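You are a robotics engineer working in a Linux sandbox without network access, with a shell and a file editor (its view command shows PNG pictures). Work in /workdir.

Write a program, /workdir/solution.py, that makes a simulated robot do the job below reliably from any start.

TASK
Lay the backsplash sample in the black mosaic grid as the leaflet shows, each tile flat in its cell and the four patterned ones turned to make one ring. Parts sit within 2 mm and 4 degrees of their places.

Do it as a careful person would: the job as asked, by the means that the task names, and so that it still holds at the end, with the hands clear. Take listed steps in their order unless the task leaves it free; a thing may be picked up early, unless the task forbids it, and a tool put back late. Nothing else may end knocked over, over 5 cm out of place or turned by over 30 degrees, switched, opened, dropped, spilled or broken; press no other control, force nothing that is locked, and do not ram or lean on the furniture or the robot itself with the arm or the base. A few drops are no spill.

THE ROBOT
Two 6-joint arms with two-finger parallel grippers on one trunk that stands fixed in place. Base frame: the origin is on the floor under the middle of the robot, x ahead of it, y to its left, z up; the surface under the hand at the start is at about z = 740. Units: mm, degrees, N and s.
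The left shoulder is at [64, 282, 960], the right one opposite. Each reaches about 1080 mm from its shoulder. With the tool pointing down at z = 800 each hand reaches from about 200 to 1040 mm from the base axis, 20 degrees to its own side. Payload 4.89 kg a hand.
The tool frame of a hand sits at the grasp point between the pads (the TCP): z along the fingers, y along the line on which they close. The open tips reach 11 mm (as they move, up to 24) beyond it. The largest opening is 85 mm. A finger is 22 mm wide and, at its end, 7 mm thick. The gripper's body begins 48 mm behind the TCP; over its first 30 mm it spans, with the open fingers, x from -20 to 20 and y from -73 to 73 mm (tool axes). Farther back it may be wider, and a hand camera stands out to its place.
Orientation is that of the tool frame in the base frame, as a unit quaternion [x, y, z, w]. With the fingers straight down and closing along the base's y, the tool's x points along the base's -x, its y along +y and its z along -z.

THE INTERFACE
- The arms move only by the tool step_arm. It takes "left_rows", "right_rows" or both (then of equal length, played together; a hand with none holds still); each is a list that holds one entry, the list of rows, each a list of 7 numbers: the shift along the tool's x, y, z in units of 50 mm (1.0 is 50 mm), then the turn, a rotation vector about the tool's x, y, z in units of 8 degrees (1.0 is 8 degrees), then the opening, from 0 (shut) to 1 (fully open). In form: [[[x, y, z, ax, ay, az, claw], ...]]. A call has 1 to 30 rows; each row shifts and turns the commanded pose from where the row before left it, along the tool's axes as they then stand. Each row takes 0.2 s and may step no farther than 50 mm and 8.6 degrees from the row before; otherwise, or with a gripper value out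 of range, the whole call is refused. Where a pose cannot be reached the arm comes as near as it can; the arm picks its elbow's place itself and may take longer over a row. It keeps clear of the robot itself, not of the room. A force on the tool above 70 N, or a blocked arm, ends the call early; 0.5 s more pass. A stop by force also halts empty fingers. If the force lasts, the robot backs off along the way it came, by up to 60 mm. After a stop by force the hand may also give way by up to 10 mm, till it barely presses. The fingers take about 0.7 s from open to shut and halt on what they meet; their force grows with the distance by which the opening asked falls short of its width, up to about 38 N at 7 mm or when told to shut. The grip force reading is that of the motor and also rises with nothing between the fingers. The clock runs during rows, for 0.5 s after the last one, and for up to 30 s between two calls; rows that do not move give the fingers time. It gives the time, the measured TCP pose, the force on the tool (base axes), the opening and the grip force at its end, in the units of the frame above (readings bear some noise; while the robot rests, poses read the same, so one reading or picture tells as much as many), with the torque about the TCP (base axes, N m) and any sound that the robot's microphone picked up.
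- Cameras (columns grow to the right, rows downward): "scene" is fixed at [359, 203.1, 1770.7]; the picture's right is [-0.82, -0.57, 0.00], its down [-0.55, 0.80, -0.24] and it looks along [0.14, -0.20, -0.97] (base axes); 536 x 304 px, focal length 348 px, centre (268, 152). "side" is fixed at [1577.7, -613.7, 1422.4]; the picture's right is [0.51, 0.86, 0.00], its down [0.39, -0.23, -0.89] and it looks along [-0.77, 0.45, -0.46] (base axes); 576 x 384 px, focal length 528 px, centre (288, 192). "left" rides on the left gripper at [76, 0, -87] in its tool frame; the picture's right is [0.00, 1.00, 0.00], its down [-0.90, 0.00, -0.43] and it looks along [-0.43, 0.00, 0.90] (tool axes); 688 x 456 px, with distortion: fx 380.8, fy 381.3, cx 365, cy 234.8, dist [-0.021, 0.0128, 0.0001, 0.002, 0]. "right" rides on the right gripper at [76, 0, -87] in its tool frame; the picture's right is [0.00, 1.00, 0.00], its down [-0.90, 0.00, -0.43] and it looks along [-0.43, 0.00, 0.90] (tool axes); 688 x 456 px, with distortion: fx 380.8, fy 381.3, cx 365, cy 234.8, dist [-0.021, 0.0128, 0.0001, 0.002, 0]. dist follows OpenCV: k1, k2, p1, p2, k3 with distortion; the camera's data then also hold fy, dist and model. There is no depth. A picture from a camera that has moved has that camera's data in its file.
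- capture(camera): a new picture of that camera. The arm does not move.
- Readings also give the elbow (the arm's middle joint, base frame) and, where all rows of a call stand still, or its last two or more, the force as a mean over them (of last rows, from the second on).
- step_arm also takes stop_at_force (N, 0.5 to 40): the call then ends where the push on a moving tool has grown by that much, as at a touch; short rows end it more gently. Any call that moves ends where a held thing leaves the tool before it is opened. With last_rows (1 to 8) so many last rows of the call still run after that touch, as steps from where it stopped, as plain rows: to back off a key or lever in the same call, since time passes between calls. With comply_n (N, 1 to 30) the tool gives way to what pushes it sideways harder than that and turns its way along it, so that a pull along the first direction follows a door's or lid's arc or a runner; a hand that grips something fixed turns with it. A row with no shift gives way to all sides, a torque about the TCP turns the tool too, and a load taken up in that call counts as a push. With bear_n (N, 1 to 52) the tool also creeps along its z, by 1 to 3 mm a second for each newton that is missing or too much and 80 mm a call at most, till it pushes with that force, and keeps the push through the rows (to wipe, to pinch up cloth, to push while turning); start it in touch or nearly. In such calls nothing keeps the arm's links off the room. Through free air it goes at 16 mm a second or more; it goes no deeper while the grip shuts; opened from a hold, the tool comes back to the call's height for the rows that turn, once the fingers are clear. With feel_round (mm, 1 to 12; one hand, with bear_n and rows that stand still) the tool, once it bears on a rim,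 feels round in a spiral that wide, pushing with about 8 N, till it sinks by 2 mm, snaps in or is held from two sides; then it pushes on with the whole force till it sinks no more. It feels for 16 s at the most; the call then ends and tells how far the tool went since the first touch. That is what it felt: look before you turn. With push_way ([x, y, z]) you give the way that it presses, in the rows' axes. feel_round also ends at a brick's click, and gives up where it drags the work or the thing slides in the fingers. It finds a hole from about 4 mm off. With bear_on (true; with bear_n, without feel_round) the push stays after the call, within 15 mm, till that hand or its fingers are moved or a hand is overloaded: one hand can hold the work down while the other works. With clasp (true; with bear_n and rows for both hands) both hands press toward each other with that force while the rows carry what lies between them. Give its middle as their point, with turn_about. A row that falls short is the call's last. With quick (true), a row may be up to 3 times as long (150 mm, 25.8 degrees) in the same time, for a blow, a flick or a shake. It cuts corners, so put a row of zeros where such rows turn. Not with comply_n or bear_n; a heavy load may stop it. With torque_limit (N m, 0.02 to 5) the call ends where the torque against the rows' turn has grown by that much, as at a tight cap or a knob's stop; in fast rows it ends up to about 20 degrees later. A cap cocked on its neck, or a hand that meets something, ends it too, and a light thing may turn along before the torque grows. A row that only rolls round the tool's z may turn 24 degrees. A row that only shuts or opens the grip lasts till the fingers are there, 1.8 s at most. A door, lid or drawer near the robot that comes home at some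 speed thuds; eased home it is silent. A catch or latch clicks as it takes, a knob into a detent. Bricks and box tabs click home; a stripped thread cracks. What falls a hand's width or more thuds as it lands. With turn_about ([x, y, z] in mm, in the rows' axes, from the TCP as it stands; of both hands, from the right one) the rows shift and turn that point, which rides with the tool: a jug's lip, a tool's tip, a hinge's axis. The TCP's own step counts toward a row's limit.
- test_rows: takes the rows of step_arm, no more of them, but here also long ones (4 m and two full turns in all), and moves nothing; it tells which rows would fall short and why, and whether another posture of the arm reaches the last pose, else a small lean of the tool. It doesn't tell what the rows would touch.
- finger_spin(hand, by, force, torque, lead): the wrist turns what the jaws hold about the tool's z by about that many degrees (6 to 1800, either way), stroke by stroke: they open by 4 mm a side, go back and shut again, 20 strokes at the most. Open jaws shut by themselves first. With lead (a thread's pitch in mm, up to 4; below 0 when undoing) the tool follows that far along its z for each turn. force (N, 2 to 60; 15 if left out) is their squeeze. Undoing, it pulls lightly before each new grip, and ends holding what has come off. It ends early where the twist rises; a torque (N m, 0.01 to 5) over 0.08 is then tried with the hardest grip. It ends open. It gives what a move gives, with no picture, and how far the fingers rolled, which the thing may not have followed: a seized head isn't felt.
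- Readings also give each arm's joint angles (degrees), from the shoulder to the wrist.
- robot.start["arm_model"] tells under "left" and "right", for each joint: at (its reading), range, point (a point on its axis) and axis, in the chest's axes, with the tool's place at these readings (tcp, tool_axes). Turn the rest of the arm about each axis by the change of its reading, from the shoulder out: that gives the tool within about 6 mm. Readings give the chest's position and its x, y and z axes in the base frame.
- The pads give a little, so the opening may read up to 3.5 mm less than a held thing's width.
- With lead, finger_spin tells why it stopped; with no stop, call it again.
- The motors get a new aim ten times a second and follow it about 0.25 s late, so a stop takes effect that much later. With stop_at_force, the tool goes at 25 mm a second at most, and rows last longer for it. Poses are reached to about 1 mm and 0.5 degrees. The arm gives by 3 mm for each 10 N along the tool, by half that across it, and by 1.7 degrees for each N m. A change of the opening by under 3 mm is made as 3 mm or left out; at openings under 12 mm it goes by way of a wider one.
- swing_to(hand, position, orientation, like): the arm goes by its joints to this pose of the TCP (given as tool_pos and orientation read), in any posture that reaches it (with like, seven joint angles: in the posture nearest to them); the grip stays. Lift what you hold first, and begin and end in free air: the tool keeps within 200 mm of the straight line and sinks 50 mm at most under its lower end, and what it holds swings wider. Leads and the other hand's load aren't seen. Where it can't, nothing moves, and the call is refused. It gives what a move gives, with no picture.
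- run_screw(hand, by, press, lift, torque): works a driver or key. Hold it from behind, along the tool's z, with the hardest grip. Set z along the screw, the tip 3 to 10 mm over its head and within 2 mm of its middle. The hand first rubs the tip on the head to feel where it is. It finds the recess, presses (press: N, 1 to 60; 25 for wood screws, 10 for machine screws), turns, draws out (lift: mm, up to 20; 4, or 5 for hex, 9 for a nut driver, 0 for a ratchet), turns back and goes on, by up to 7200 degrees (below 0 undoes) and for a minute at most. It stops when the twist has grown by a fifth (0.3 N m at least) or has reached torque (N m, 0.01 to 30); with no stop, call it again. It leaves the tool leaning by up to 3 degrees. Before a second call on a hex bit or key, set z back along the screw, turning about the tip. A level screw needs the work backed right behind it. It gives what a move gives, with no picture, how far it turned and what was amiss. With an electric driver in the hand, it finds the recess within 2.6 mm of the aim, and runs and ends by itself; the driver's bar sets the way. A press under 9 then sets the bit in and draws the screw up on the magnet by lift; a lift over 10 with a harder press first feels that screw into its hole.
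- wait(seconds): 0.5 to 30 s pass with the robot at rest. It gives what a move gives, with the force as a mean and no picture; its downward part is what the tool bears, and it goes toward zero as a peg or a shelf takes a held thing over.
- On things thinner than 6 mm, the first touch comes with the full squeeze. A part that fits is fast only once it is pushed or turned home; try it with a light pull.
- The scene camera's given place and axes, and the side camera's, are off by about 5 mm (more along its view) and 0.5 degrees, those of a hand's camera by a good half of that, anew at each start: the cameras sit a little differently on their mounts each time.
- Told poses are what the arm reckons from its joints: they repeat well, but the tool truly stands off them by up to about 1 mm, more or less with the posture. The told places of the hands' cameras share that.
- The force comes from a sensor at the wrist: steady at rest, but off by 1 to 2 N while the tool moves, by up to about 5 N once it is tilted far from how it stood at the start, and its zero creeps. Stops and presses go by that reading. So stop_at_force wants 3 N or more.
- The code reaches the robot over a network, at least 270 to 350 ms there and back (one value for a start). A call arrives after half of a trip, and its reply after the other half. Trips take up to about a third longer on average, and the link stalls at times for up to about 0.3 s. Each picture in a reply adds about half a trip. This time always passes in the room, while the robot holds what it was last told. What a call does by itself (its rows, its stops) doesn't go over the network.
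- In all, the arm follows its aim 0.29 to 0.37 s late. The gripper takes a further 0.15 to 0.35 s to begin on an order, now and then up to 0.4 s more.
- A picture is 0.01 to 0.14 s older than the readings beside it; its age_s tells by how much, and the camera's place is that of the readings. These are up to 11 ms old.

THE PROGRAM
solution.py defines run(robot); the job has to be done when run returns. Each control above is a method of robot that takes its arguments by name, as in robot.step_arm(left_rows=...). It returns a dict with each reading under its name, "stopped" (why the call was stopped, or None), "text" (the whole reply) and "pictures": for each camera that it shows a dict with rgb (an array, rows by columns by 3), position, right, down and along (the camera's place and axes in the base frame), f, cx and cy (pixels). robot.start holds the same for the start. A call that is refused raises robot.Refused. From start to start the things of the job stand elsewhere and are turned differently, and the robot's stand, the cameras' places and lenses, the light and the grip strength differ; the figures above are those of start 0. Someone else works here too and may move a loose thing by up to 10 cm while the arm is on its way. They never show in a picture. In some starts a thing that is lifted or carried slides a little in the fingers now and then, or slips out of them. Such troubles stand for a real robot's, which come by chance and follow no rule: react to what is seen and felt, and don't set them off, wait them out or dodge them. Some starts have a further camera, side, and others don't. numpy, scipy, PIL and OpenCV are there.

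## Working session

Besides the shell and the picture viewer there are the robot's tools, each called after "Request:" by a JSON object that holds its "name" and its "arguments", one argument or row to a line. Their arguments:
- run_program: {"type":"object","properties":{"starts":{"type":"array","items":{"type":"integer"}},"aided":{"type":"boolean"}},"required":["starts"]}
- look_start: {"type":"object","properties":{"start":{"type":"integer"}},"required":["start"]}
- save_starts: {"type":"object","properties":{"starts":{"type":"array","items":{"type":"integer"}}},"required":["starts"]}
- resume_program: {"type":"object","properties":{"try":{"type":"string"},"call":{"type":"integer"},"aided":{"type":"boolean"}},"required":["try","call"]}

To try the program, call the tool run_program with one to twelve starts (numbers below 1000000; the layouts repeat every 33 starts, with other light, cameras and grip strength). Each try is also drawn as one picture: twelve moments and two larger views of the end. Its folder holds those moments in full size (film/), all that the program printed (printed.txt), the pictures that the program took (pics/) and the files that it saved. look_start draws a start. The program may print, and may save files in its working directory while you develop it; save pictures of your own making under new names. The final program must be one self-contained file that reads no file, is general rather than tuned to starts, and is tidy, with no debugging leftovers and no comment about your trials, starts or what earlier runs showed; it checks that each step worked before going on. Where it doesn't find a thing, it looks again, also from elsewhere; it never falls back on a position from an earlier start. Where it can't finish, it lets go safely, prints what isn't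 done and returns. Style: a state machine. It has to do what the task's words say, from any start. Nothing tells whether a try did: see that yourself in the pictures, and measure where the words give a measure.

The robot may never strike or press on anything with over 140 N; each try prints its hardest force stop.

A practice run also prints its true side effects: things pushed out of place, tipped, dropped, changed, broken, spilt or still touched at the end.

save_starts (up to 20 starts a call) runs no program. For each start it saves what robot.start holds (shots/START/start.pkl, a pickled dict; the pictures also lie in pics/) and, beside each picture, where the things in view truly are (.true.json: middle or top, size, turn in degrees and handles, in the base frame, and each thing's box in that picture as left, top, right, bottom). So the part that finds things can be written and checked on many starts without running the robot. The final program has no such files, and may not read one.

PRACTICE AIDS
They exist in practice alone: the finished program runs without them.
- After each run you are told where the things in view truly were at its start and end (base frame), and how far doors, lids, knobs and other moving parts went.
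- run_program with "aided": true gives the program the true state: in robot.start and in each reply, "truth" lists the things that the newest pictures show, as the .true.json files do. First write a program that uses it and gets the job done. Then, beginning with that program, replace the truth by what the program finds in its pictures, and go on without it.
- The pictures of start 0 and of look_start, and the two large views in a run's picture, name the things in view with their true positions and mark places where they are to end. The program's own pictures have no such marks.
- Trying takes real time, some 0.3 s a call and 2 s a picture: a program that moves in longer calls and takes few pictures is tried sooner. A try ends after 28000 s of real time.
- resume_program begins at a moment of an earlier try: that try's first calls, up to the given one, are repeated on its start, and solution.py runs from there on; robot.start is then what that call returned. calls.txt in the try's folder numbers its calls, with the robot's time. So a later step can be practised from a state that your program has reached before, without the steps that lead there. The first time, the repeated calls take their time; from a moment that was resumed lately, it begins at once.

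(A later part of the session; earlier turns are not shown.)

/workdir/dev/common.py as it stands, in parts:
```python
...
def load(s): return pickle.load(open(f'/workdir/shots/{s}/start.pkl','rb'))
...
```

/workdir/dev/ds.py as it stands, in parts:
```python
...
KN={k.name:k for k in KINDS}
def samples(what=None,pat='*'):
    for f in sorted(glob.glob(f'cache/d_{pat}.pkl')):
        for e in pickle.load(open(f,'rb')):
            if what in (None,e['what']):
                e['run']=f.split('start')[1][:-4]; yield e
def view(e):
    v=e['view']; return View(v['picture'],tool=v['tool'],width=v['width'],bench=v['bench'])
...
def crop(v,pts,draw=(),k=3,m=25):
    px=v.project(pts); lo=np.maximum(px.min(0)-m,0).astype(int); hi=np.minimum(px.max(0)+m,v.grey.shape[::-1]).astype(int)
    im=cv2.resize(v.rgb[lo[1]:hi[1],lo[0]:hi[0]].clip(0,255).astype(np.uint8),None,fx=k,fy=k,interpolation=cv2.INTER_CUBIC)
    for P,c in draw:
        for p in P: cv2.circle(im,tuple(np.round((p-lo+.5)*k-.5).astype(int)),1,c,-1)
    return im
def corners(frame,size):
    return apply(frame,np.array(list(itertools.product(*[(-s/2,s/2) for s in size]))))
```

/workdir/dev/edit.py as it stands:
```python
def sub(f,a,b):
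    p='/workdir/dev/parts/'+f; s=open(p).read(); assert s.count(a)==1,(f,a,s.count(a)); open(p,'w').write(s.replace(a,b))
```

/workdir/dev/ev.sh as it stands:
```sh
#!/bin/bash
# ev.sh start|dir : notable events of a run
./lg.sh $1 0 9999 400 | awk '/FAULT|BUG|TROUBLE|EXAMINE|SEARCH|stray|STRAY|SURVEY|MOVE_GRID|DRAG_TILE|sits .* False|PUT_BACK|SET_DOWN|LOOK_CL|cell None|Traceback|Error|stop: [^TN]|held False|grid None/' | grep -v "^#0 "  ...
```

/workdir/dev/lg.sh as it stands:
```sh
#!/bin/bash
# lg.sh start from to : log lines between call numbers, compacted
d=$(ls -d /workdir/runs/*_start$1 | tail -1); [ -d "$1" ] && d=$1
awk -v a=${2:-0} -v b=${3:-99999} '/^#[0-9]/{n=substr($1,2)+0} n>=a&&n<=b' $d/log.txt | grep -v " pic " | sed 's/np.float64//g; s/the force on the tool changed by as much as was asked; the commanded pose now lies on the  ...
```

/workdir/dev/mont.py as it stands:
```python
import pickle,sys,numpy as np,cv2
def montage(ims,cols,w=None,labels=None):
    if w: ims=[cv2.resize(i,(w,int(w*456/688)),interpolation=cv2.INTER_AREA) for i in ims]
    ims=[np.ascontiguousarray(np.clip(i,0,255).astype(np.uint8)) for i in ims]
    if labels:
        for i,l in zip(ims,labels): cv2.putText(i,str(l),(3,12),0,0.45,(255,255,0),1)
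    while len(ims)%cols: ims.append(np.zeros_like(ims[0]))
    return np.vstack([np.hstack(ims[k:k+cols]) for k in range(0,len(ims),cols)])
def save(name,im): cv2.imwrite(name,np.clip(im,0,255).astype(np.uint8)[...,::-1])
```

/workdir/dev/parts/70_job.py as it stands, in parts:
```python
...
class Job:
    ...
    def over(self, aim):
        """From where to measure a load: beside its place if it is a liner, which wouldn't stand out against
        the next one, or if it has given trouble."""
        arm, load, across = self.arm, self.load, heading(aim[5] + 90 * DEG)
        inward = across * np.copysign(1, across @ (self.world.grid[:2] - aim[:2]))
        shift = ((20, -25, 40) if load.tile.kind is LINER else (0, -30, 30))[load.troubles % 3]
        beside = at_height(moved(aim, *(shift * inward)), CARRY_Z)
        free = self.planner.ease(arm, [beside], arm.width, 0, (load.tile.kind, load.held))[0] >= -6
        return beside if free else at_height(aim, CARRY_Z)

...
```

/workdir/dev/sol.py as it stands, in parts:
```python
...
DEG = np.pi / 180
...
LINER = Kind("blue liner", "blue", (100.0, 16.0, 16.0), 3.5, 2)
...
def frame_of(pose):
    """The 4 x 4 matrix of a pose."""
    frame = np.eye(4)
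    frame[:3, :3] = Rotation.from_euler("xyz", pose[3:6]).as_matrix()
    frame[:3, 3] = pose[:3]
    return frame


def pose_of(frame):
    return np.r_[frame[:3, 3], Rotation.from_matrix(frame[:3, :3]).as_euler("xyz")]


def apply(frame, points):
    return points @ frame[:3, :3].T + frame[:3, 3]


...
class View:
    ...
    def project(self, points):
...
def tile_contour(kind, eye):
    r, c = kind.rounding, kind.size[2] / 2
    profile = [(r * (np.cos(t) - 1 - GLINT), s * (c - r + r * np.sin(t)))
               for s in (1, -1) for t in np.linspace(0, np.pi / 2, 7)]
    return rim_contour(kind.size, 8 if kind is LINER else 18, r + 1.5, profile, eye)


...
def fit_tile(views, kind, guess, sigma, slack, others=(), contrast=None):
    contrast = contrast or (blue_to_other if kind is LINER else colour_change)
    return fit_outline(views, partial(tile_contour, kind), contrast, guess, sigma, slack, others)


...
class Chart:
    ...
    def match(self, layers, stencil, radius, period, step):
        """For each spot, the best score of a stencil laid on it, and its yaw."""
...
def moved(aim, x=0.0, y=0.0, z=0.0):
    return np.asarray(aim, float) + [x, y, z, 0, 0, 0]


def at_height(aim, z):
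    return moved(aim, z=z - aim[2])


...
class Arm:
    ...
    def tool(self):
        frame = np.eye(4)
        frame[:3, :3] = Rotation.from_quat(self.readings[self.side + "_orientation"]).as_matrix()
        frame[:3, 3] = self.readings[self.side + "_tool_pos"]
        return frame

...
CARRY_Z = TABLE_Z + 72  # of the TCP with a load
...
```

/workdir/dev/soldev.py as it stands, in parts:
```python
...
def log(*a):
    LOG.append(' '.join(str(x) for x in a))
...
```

View /workdir/dev/o.png

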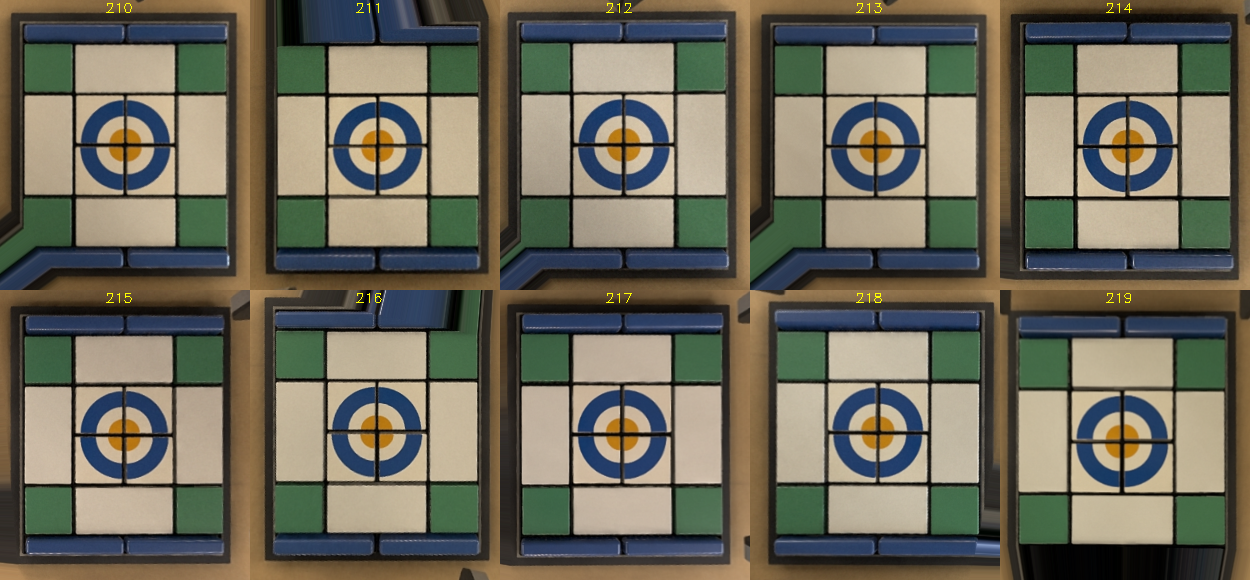

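```bash
cd /workdir/dev; cat > t36.py <<'E'
import glob,re,numpy as np,sys
for run in sys.argv[1:]:
    R={}
    for f in sorted(glob.glob(f'../runs/{run}_*/log.txt')):
        h=None
        for l in open(f):
            if 'PICK' in l: kind=l.split('PICK ')[1][:4]; tocell='cell None' not in l
            m=re.match(r'\s+held True \[(.*?)\]',l)
            if m: h=eval(m[1])
            m=re.match(r'\s+feel (\S+) at',l)
            if m and h is not None:
                if tocell: R.setdefault(kind,[]).append([*h,float(m[1])])
                h=None
    for k,r in R.items():
        r=np.array(r); print(run,k,len(r),'|y|',np.round(abs(r[:,1]).mean(),2),'z',np.round([r[:,2].mean(),r[:,2].std()],2),'pitch',np.round(np.percentile(r[:,4],[5,25,50,75,95]),1),'short',np.round(np.percentile(r[:,6],[25,50,75,90,97]),1))
E
python3 t36.py 023 024 025; (python3 dumpall.py soldev025 ../runs/025_start216 2>&1 | tail -1) & (python3 dumpall.py soldev025 ../runs/025_start219 2>&1 | tail -1); wait
cat > t31.py <<'E'
from ds import *
import sys
ims=[]
for pat in sys.argv[1:]:
  n=0
  for e in samples('held',pat):
    k=KN[e['kind']]; sq=frame_of([0,0,0,0,0,e['quarter']*90*DEG])
    P=lambda h: np.round(pose_of(np.linalg.inv(frame_of([0,0,0,0,np.pi,0]))@h@sq)/[1,1,1,DEG,DEG,DEG],1)
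    if k is LINER and abs(P(e['out'])[4])>1.9 and n<2:
        n+=1; v=view(e); print(e['call'],P(e['held']),P(e['out']))
        f=fit_tile([v],k,v.tool@e['out'],[5,1,1,.4*DEG,3*DEG,.6*DEG],1.0); E=f.edges[0]; print(f.share,np.round(f.spread/[1,1,1,DEG,DEG,DEG],2))
        F=v.tool@e['held']; eye=(v.eye-F[:3,3])@F[:3,:3]
        ims.append(crop(v,corners(F,k.size),[(v.project(apply(F,tile_contour(k,eye)[0])),(255,255,0)),(E.found,(255,0,0))],k=3,m=12))
H=max(i.shape[0] for i in ims)
cv2.imwrite('o.png',np.hstack([np.pad(i,((0,H-i.shape[0]),(0,4),(0,0))) for i in ims])[...,::-1])
E
python3 t31.py 025_start216 025_start219
```

```text
023 patt 43 |y| 0.51 z [-19.76   0.39] pitch [-1.  -0.3 -0.1  0.1  2.2] short [0.  0.3 0.6 0.7 3.8]
023 long 40 |y| 0.44 z [-19.72   0.41] pitch [-0.5 -0.2 -0.1  0.1  0.4] short [-0.2  0.2  0.4  0.6  0.7]
023 gree 40 |y| 0.4 z [-19.92   0.5 ] pitch [-0.7 -0.1  0.1  0.4  0.9] short [-0.2  0.1  0.3  0.4  0.6]
023 blue 45 |y| 0.4 z [-24.82   0.46] pitch [-0.8  0.2  0.7  0.9  1.7] short [0.  0.3 0.6 1.2 2.5]
024 patt 40 |y| 0.5 z [-19.7    0.48] pitch [-0.7 -0.4 -0.1  0.   0.4] short [0.  0.2 0.4 0.6 0.9]
024 long 40 |y| 0.5 z [-19.77   0.65] pitch [-0.9 -0.2  0.   0.2  0.5] short [-0.1  0.1  0.4  0.5  0.6]
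024 gree 40 |y| 0.52 z [-19.8    0.78] pitch [-0.9 -0.2  0.   0.4  1.2] short [-0.1  0.   0.4  0.6  0.9]
024 blue 51 |y| 0.64 z [-25.32   1.23] pitch [-8.8 -0.4  0.2  0.8  1.8] short [0.1 0.3 0.7 6.6 8.8]
025 patt 44 |y| 0.44 z [-19.76   0.6 ] pitch [-2.2 -0.6 -0.4  0.   4.8] short [0.  0.4 0.6 1.3 3.1]
025 long 40 |y| 0.57 z [-19.52   0.59] pitch [-0.4 -0.2 -0.1  0.1  0.6] short [-0.2 -0.   0.3  0.4  0.5]
025 gree 40 |y| 0.53 z [-19.9    0.63] pitch [-0.7 -0.2  0.1  0.3  0.6] short [-0.2 -0.   0.2  0.3  0.9]
025 blue 48 |y| 0.59 z [-25.33   0.69] pitch [0.2 0.6 1.2 2.  2.8] short [0.1 0.4 1.1 2.7 3.4]
../runs/025_start216 92
../runs/025_start219 71
365 [ -0.2   0.  -25.1   0.    0.    0. ] [  0.6  -0.8 -25.6   0.    2.4  -0.3]
0.9583333333333334 [0.28 0.15 0.72 0.4  0.7  0.21]
458 [  0.2   0.  -24.6   0.   -0.1  -0. ] [  0.8   0.8 -25.3  -0.    2.3   0.1]
0.92 [0.31 0.15 0.76 0.4  0.73 0.22]
398 [ -0.2   0.  -25.2   0.    0.1   0. ] [  1.7  -1.  -26.    0.    2.1   0.1]
1.0 [0.26 0.13 0.71 0.4  0.7  0.19]
```

View /workdir/dev/o.png

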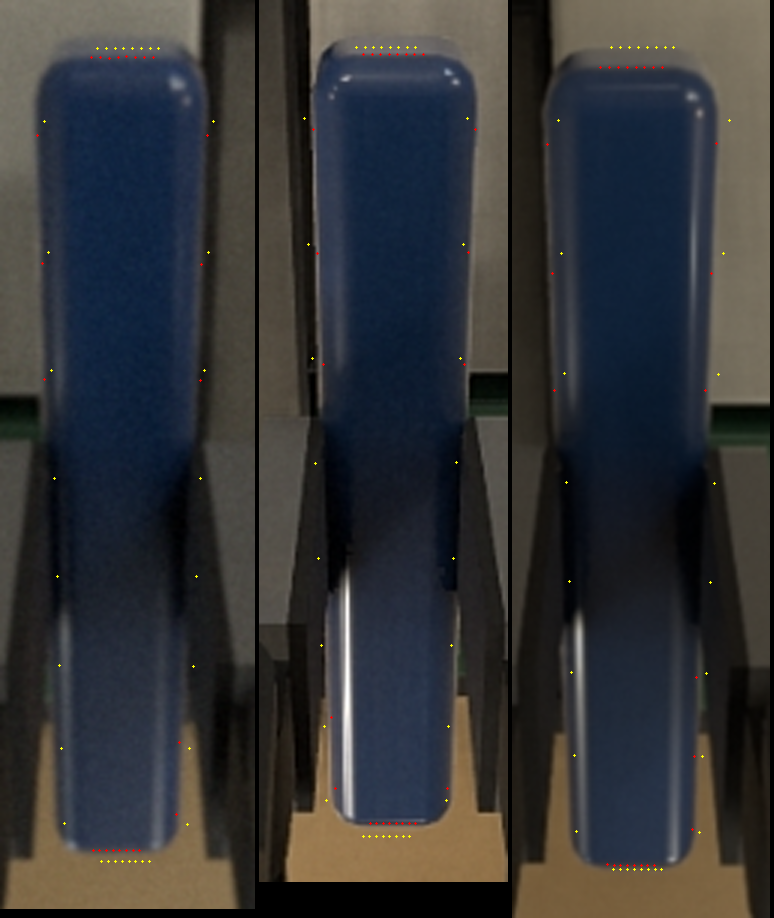

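```bash
cd /workdir/dev; python3 - <<'E'
from edit import sub
sub('70_job.py','''        """From where to measure a load: beside its place if it is a liner, which wouldn't stand out against
        the next one, or if it has given trouble."""
''','''        """From where to measure a load: over its place or, once it has given trouble, against another background."""
''')
sub('70_job.py','''        shift = ((20, -25, 40) if load.tile.kind is LINER else (0, -30, 30))[load.troubles % 3]
        beside = at_height(moved(aim, *(shift * inward)), CARRY_Z)
''','''        beside = at_height(moved(aim, *((0, -25, 25)[load.troubles % 3] * inward)), CARRY_Z)
''')
E
./lg.sh 215 0 9999 120 | grep -B7 "patterned tile stays" | grep "held\|feel "; ./ev.sh 215 150 | grep -v TOUCH | tail -22; echo; ./ev.sh 218 150 | grep -v TOUCH | grep -B4 -A5 "meet nothing";  ./ev.sh 211 150 | grep -v TOUCH | grep -B2 -A3 "meet nothing"
```

```text
   held True [-0.4 -0.3 -20.9 0.2 5.1 -0.0] 
   feel 3.2 at [604.2 36.4 785.4 -5.5 0.4 179.5] F [0.0 0.0 0.0]
   held True [-0.3 -0.2 -21.2 0.2 5.6 0.1] 
   feel 2.8 at [604.6 37.0 785.1 -5.7 0.0 179.4] F [-0.4 -0.2 1.0]
   held True [-0.3 -0.2 -21.5 0.4 6.4 0.0] 
   feel 2.9 at [605.2 36.4 785.3 -6.4 0.6 179.4] F [-0.3 -0.5 1.2]
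#267 t=511 DRAG_TILE Drag ('long white' [908.6 0.6 745.0 4.0] False) ('right' 0 0 15) [912.5 2.5 775.7 13.4 6.7 26.4] shift [-47.0 17.1]
#303 t=583 DRAG_TILE Drag ('long white' [923.1 112.4 745.0 83.8] False) ('right' 0 0 34) [919.2 113.4 776.7 28.9 17.9 76.7] shift [-43.3 -25.0]
   #378 stop: stopped in row 8 (right hand): the held thing left the tool; the commanded pose is now the measured one [] [659.6 -106.3 812.2] F [0.6 -
  TROUBLE the green tile left the hand
#379 t=734 SEARCH [660.0 -106.0]['green']
#382 t=736 EXAMINE [('green' [695.0 -138.0])]
   stray [696.9 -137.1 753.6 24.4 -0.7 -0.5] 
#388 t=746 PICK green STRAY [696.9 -137.1 753.6 24.4 -0.7 -0.5] ('right' 1 7) -> cell 9
   see_stray True [696.7 -137.3 753.6 24.5 -0.5 -0.7] 
  TROUBLE the blue liner tile stays 2.8 mm short of its place
  TROUBLE the blue liner tile stays 5.7 mm short of its place
  TROUBLE the blue liner tile stays 3.7 mm short of its place
#518 t=966 PUT_BACK 
#520 t=971 SET_DOWN 
#524 t=980 SEARCH [292.0 -92.0]['blue liner']
#553 t=1031 DRAG_TILE Drag ('blue liner' [838.9 188.4 748.0 54.4] False) ('right' 0 7 26) [832.8 192.1 782.1 20.5 16.0 38.0] shift [27.4 -75.2]
#591 t=1107 SURVEY 
#613 t=1149 LOOK_CLOSER 
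#616 t=1173 DRAG_TILE Drag ('blue liner' [1045.0 67.3 748.0 97.2] False) ('left' 41 0 50) [1029.6 108.9 781.0 49.2 8.9 55.3] shift [-187.9 -68.4] marg
#628 t=1204 SURVEY 
#650 t=1246 LOOK_CLOSER 
#653 t=1270 DRAG_TILE Drag ('blue liner' [1047.8 66.0 748.0 96.0] False) ('left' 41 0 42) [1033.0 104.9 778.3 41.3 7.5 100.3] shift [-160.0 0.0] margi

#64 t=143 SEARCH [778.0 -101.0]['patterned']
#67 t=145 EXAMINE [('patterned' [795.0 -142.0]) ('patterned' [525.0 118.0]) ('patterned' [582.0 72.0])]
   stray [793.8 -142.5 752.7 -14.5 12.9 -76.5] 
#73 t=156 DRAG_TILE Drag ('patterned' [793.8 -142.5 752.7 -14.5 12.9 -76.5] True) ('right' 0 0 0) [793.8 -142.5 781.7 20.7] shift [-18.0 31.2]
  TROUBLE the fingers meet nothing within 6.7 mm of the expected height
#79 t=169 DRAG_TILE Drag ('patterned' [793.8 -142.5 752.7 -14.5 12.9 -76.5] True) ('left' 0 0 15) [797.3 -145.2 783.7 11.9 -9.1 -37.5] shift [-18.0 31
#82 t=172 SEARCH [794.0 -142.0]['patterned']
#85 t=175 EXAMINE [('patterned' [792.0 -145.0])]
   stray [792.5 -142.5 756.2 -11.3 15.1 -75.9] 
#91 t=184 DRAG_TILE Drag ('patterned' [792.5 -142.5 756.2 -11.3 15.1 -75.9] True) ('left' 0 0 15) [796.0 -145.2 787.2 11.9 -9.1 -37.5] shift [-18.0 31
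#336 t=616 DRAG_TILE Drag ('green' [958.4 -16.2 745.0 9.3] False) ('right' 0 0 26) [958.0 -16.4 776.1 23.7 10.7 24.2] shift [-47.9 131.6]
#339 t=622 DRAG_TILE Drag ('green' [954.3 -18.3 745.0 9.8] False) ('right' 0 0 26) [953.9 -18.5 776.1 23.7 10.7 24.2] shift [-47.9 131.6]
  TROUBLE the fingers meet nothing within -8.6 mm of the expected height
#347 t=643 DRAG_TILE Drag ('green' [954.3 -18.3 745.0 9.8] False) ('right' 0 0 34) [950.7 -16.8 776.7 31.0 13.9 69.2] shift [-47.9 131.6]
#350 t=650 DRAG_TILE Drag ('green' [956.0 -88.2 745.0 7.0] False) ('right' 0 0 15) [956.2 -88.1 774.6 14.1 5.2 -69.7] shift [-46.0 -38.6]
#461 t=842 DRAG_TILE Drag ('blue liner' [888.1 -13.3 748.0 92.3] False) ('left' 0 -7 15) [899.0 -15.1 781.7 13.3 -7.0 -27.6] shift [-23.0 -19.3]
```

```bash
cd /workdir/dev; wc -l parts/*; ./lg.sh 215 585 680 200
```

```text
   178 parts/10_base.py
   202 parts/20_view.py
   202 parts/30_find.py
   161 parts/40_room.py
   313 parts/45_world.py
   220 parts/50_arm.py
   514 parts/60_plan.py
   564 parts/70_job.py
  2354 total
#585 t=1097 FEEL_SEAT 
   settled #589 off [-0.1 -0.1 0.1 -0.1 0.1 -0.3]
   #590 stop: stopped in row 8 (left hand): TOUCH [] [679.1 -105.4 794.9] F [-1.0 1.0 1.0] w 0.0
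   feel 9.2 at [679.1 -105.4 794.9 -0.1 0.1 -0.3] F [-1.0 1.0 1.0]
   TAP 13 left h 0.20 F 1.0 more [] at [679.0 -105.0 -0.0] lean [-0.1 0.1] None
#591 t=1107 SURVEY 
#613 t=1149 CALIBRATE 
#613 t=1149 TAKE_STOCK 
   notice 0 known [0 0 0 0] errs []
   notice 0 known [0 0 0 0] errs []
   notice 1 known [0 0 0 1] errs []
   notice 1 known [0 0 0 1] errs []
#613 t=1149 LOOK_CLOSER 
   notice 1 known [0 0 0 1] errs []
#616 t=1173 DRAG_TILE Drag ('blue liner' [1045.0 67.3 748.0 97.2] False) ('left' 41 0 50) [1029.6 108.9 781.0 49.2 8.9 55.3] shift [-187.9 -68.4] margin -10.0
   settled #620 off [-0.6 -0.3 0.3 0.4 0.1 -0.4]
   #621 stop: stopped in row 9 (left hand): TOUCH [] [1029.0 108.5 778.8] F [-0.5 -1.7 -1.7] w 0.0
   feel 6.8 at [1029.0 108.5 778.8 49.7 9.1 55.1] F [-0.5 -1.7 -1.7]
   notice 1 known [0 0 0 1] errs []
#628 t=1204 SURVEY 
#650 t=1246 CALIBRATE 
#650 t=1246 TAKE_STOCK 
   notice 0 known [0 0 0 0] errs []
   notice 0 known [0 0 0 0] errs []
   notice 1 known [0 0 0 1] errs []
   notice 1 known [0 0 0 1] errs []
#650 t=1246 LOOK_CLOSER 
   notice 1 known [0 0 0 1] errs []
#653 t=1270 DRAG_TILE Drag ('blue liner' [1047.8 66.0 748.0 96.0] False) ('left' 41 0 42) [1033.0 104.9 778.3 41.3 7.5 100.3] shift [-160.0 0.0] margin -10.0
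   settled #657 off [0.2 0.4 -0.3 -0.0 0.2 -0.2]
   #658 stop: stopped in row 9 (left hand): TOUCH [] [1033.7 105.3 776.1] F [-1.7 -0.2 -0.9] w 0.0
   feel 6.8 at [1033.7 105.3 776.1 41.3 7.7 100.1] F [-1.7 -0.2 -0.9]
   notice 1 known [0 0 0 1] errs []
#665 t=1297 PICK blue liner [888.0 68.3 748.0 94.4] ('left' 2 0) open 28.0 cost 21 -> cell 15
   notice 1 known [0 0 0 1] errs []
   regrasp [888.9 64.7 772.8 -83.8] open 28.0 cost 23 
   settled #671 off [0.4 0.3 0.3 -0.1 -0.1 0.0]
   feel -0.4 at [889.3 65.0 772.4 -0.1 -0.2 -83.8] F [-0.3 1.5 -0.5]
#674 t=1318 CARRY 
   held True [-2.5 -1.1 -24.3 0.0 0.2 -0.1] 
   grid [629.5 8.9 750.0 0.0 0.1 0.0] n 130 share 0.87 
#677 t=1323 LAY 
   settled #680 off [-0.2 0.4 0.4 0.3 0.4 0.2]
   feel -0.0 at [580.0 -104.0 789.8 0.6 0.3 0.3] F [-0.4 1.1 -0.4]
```

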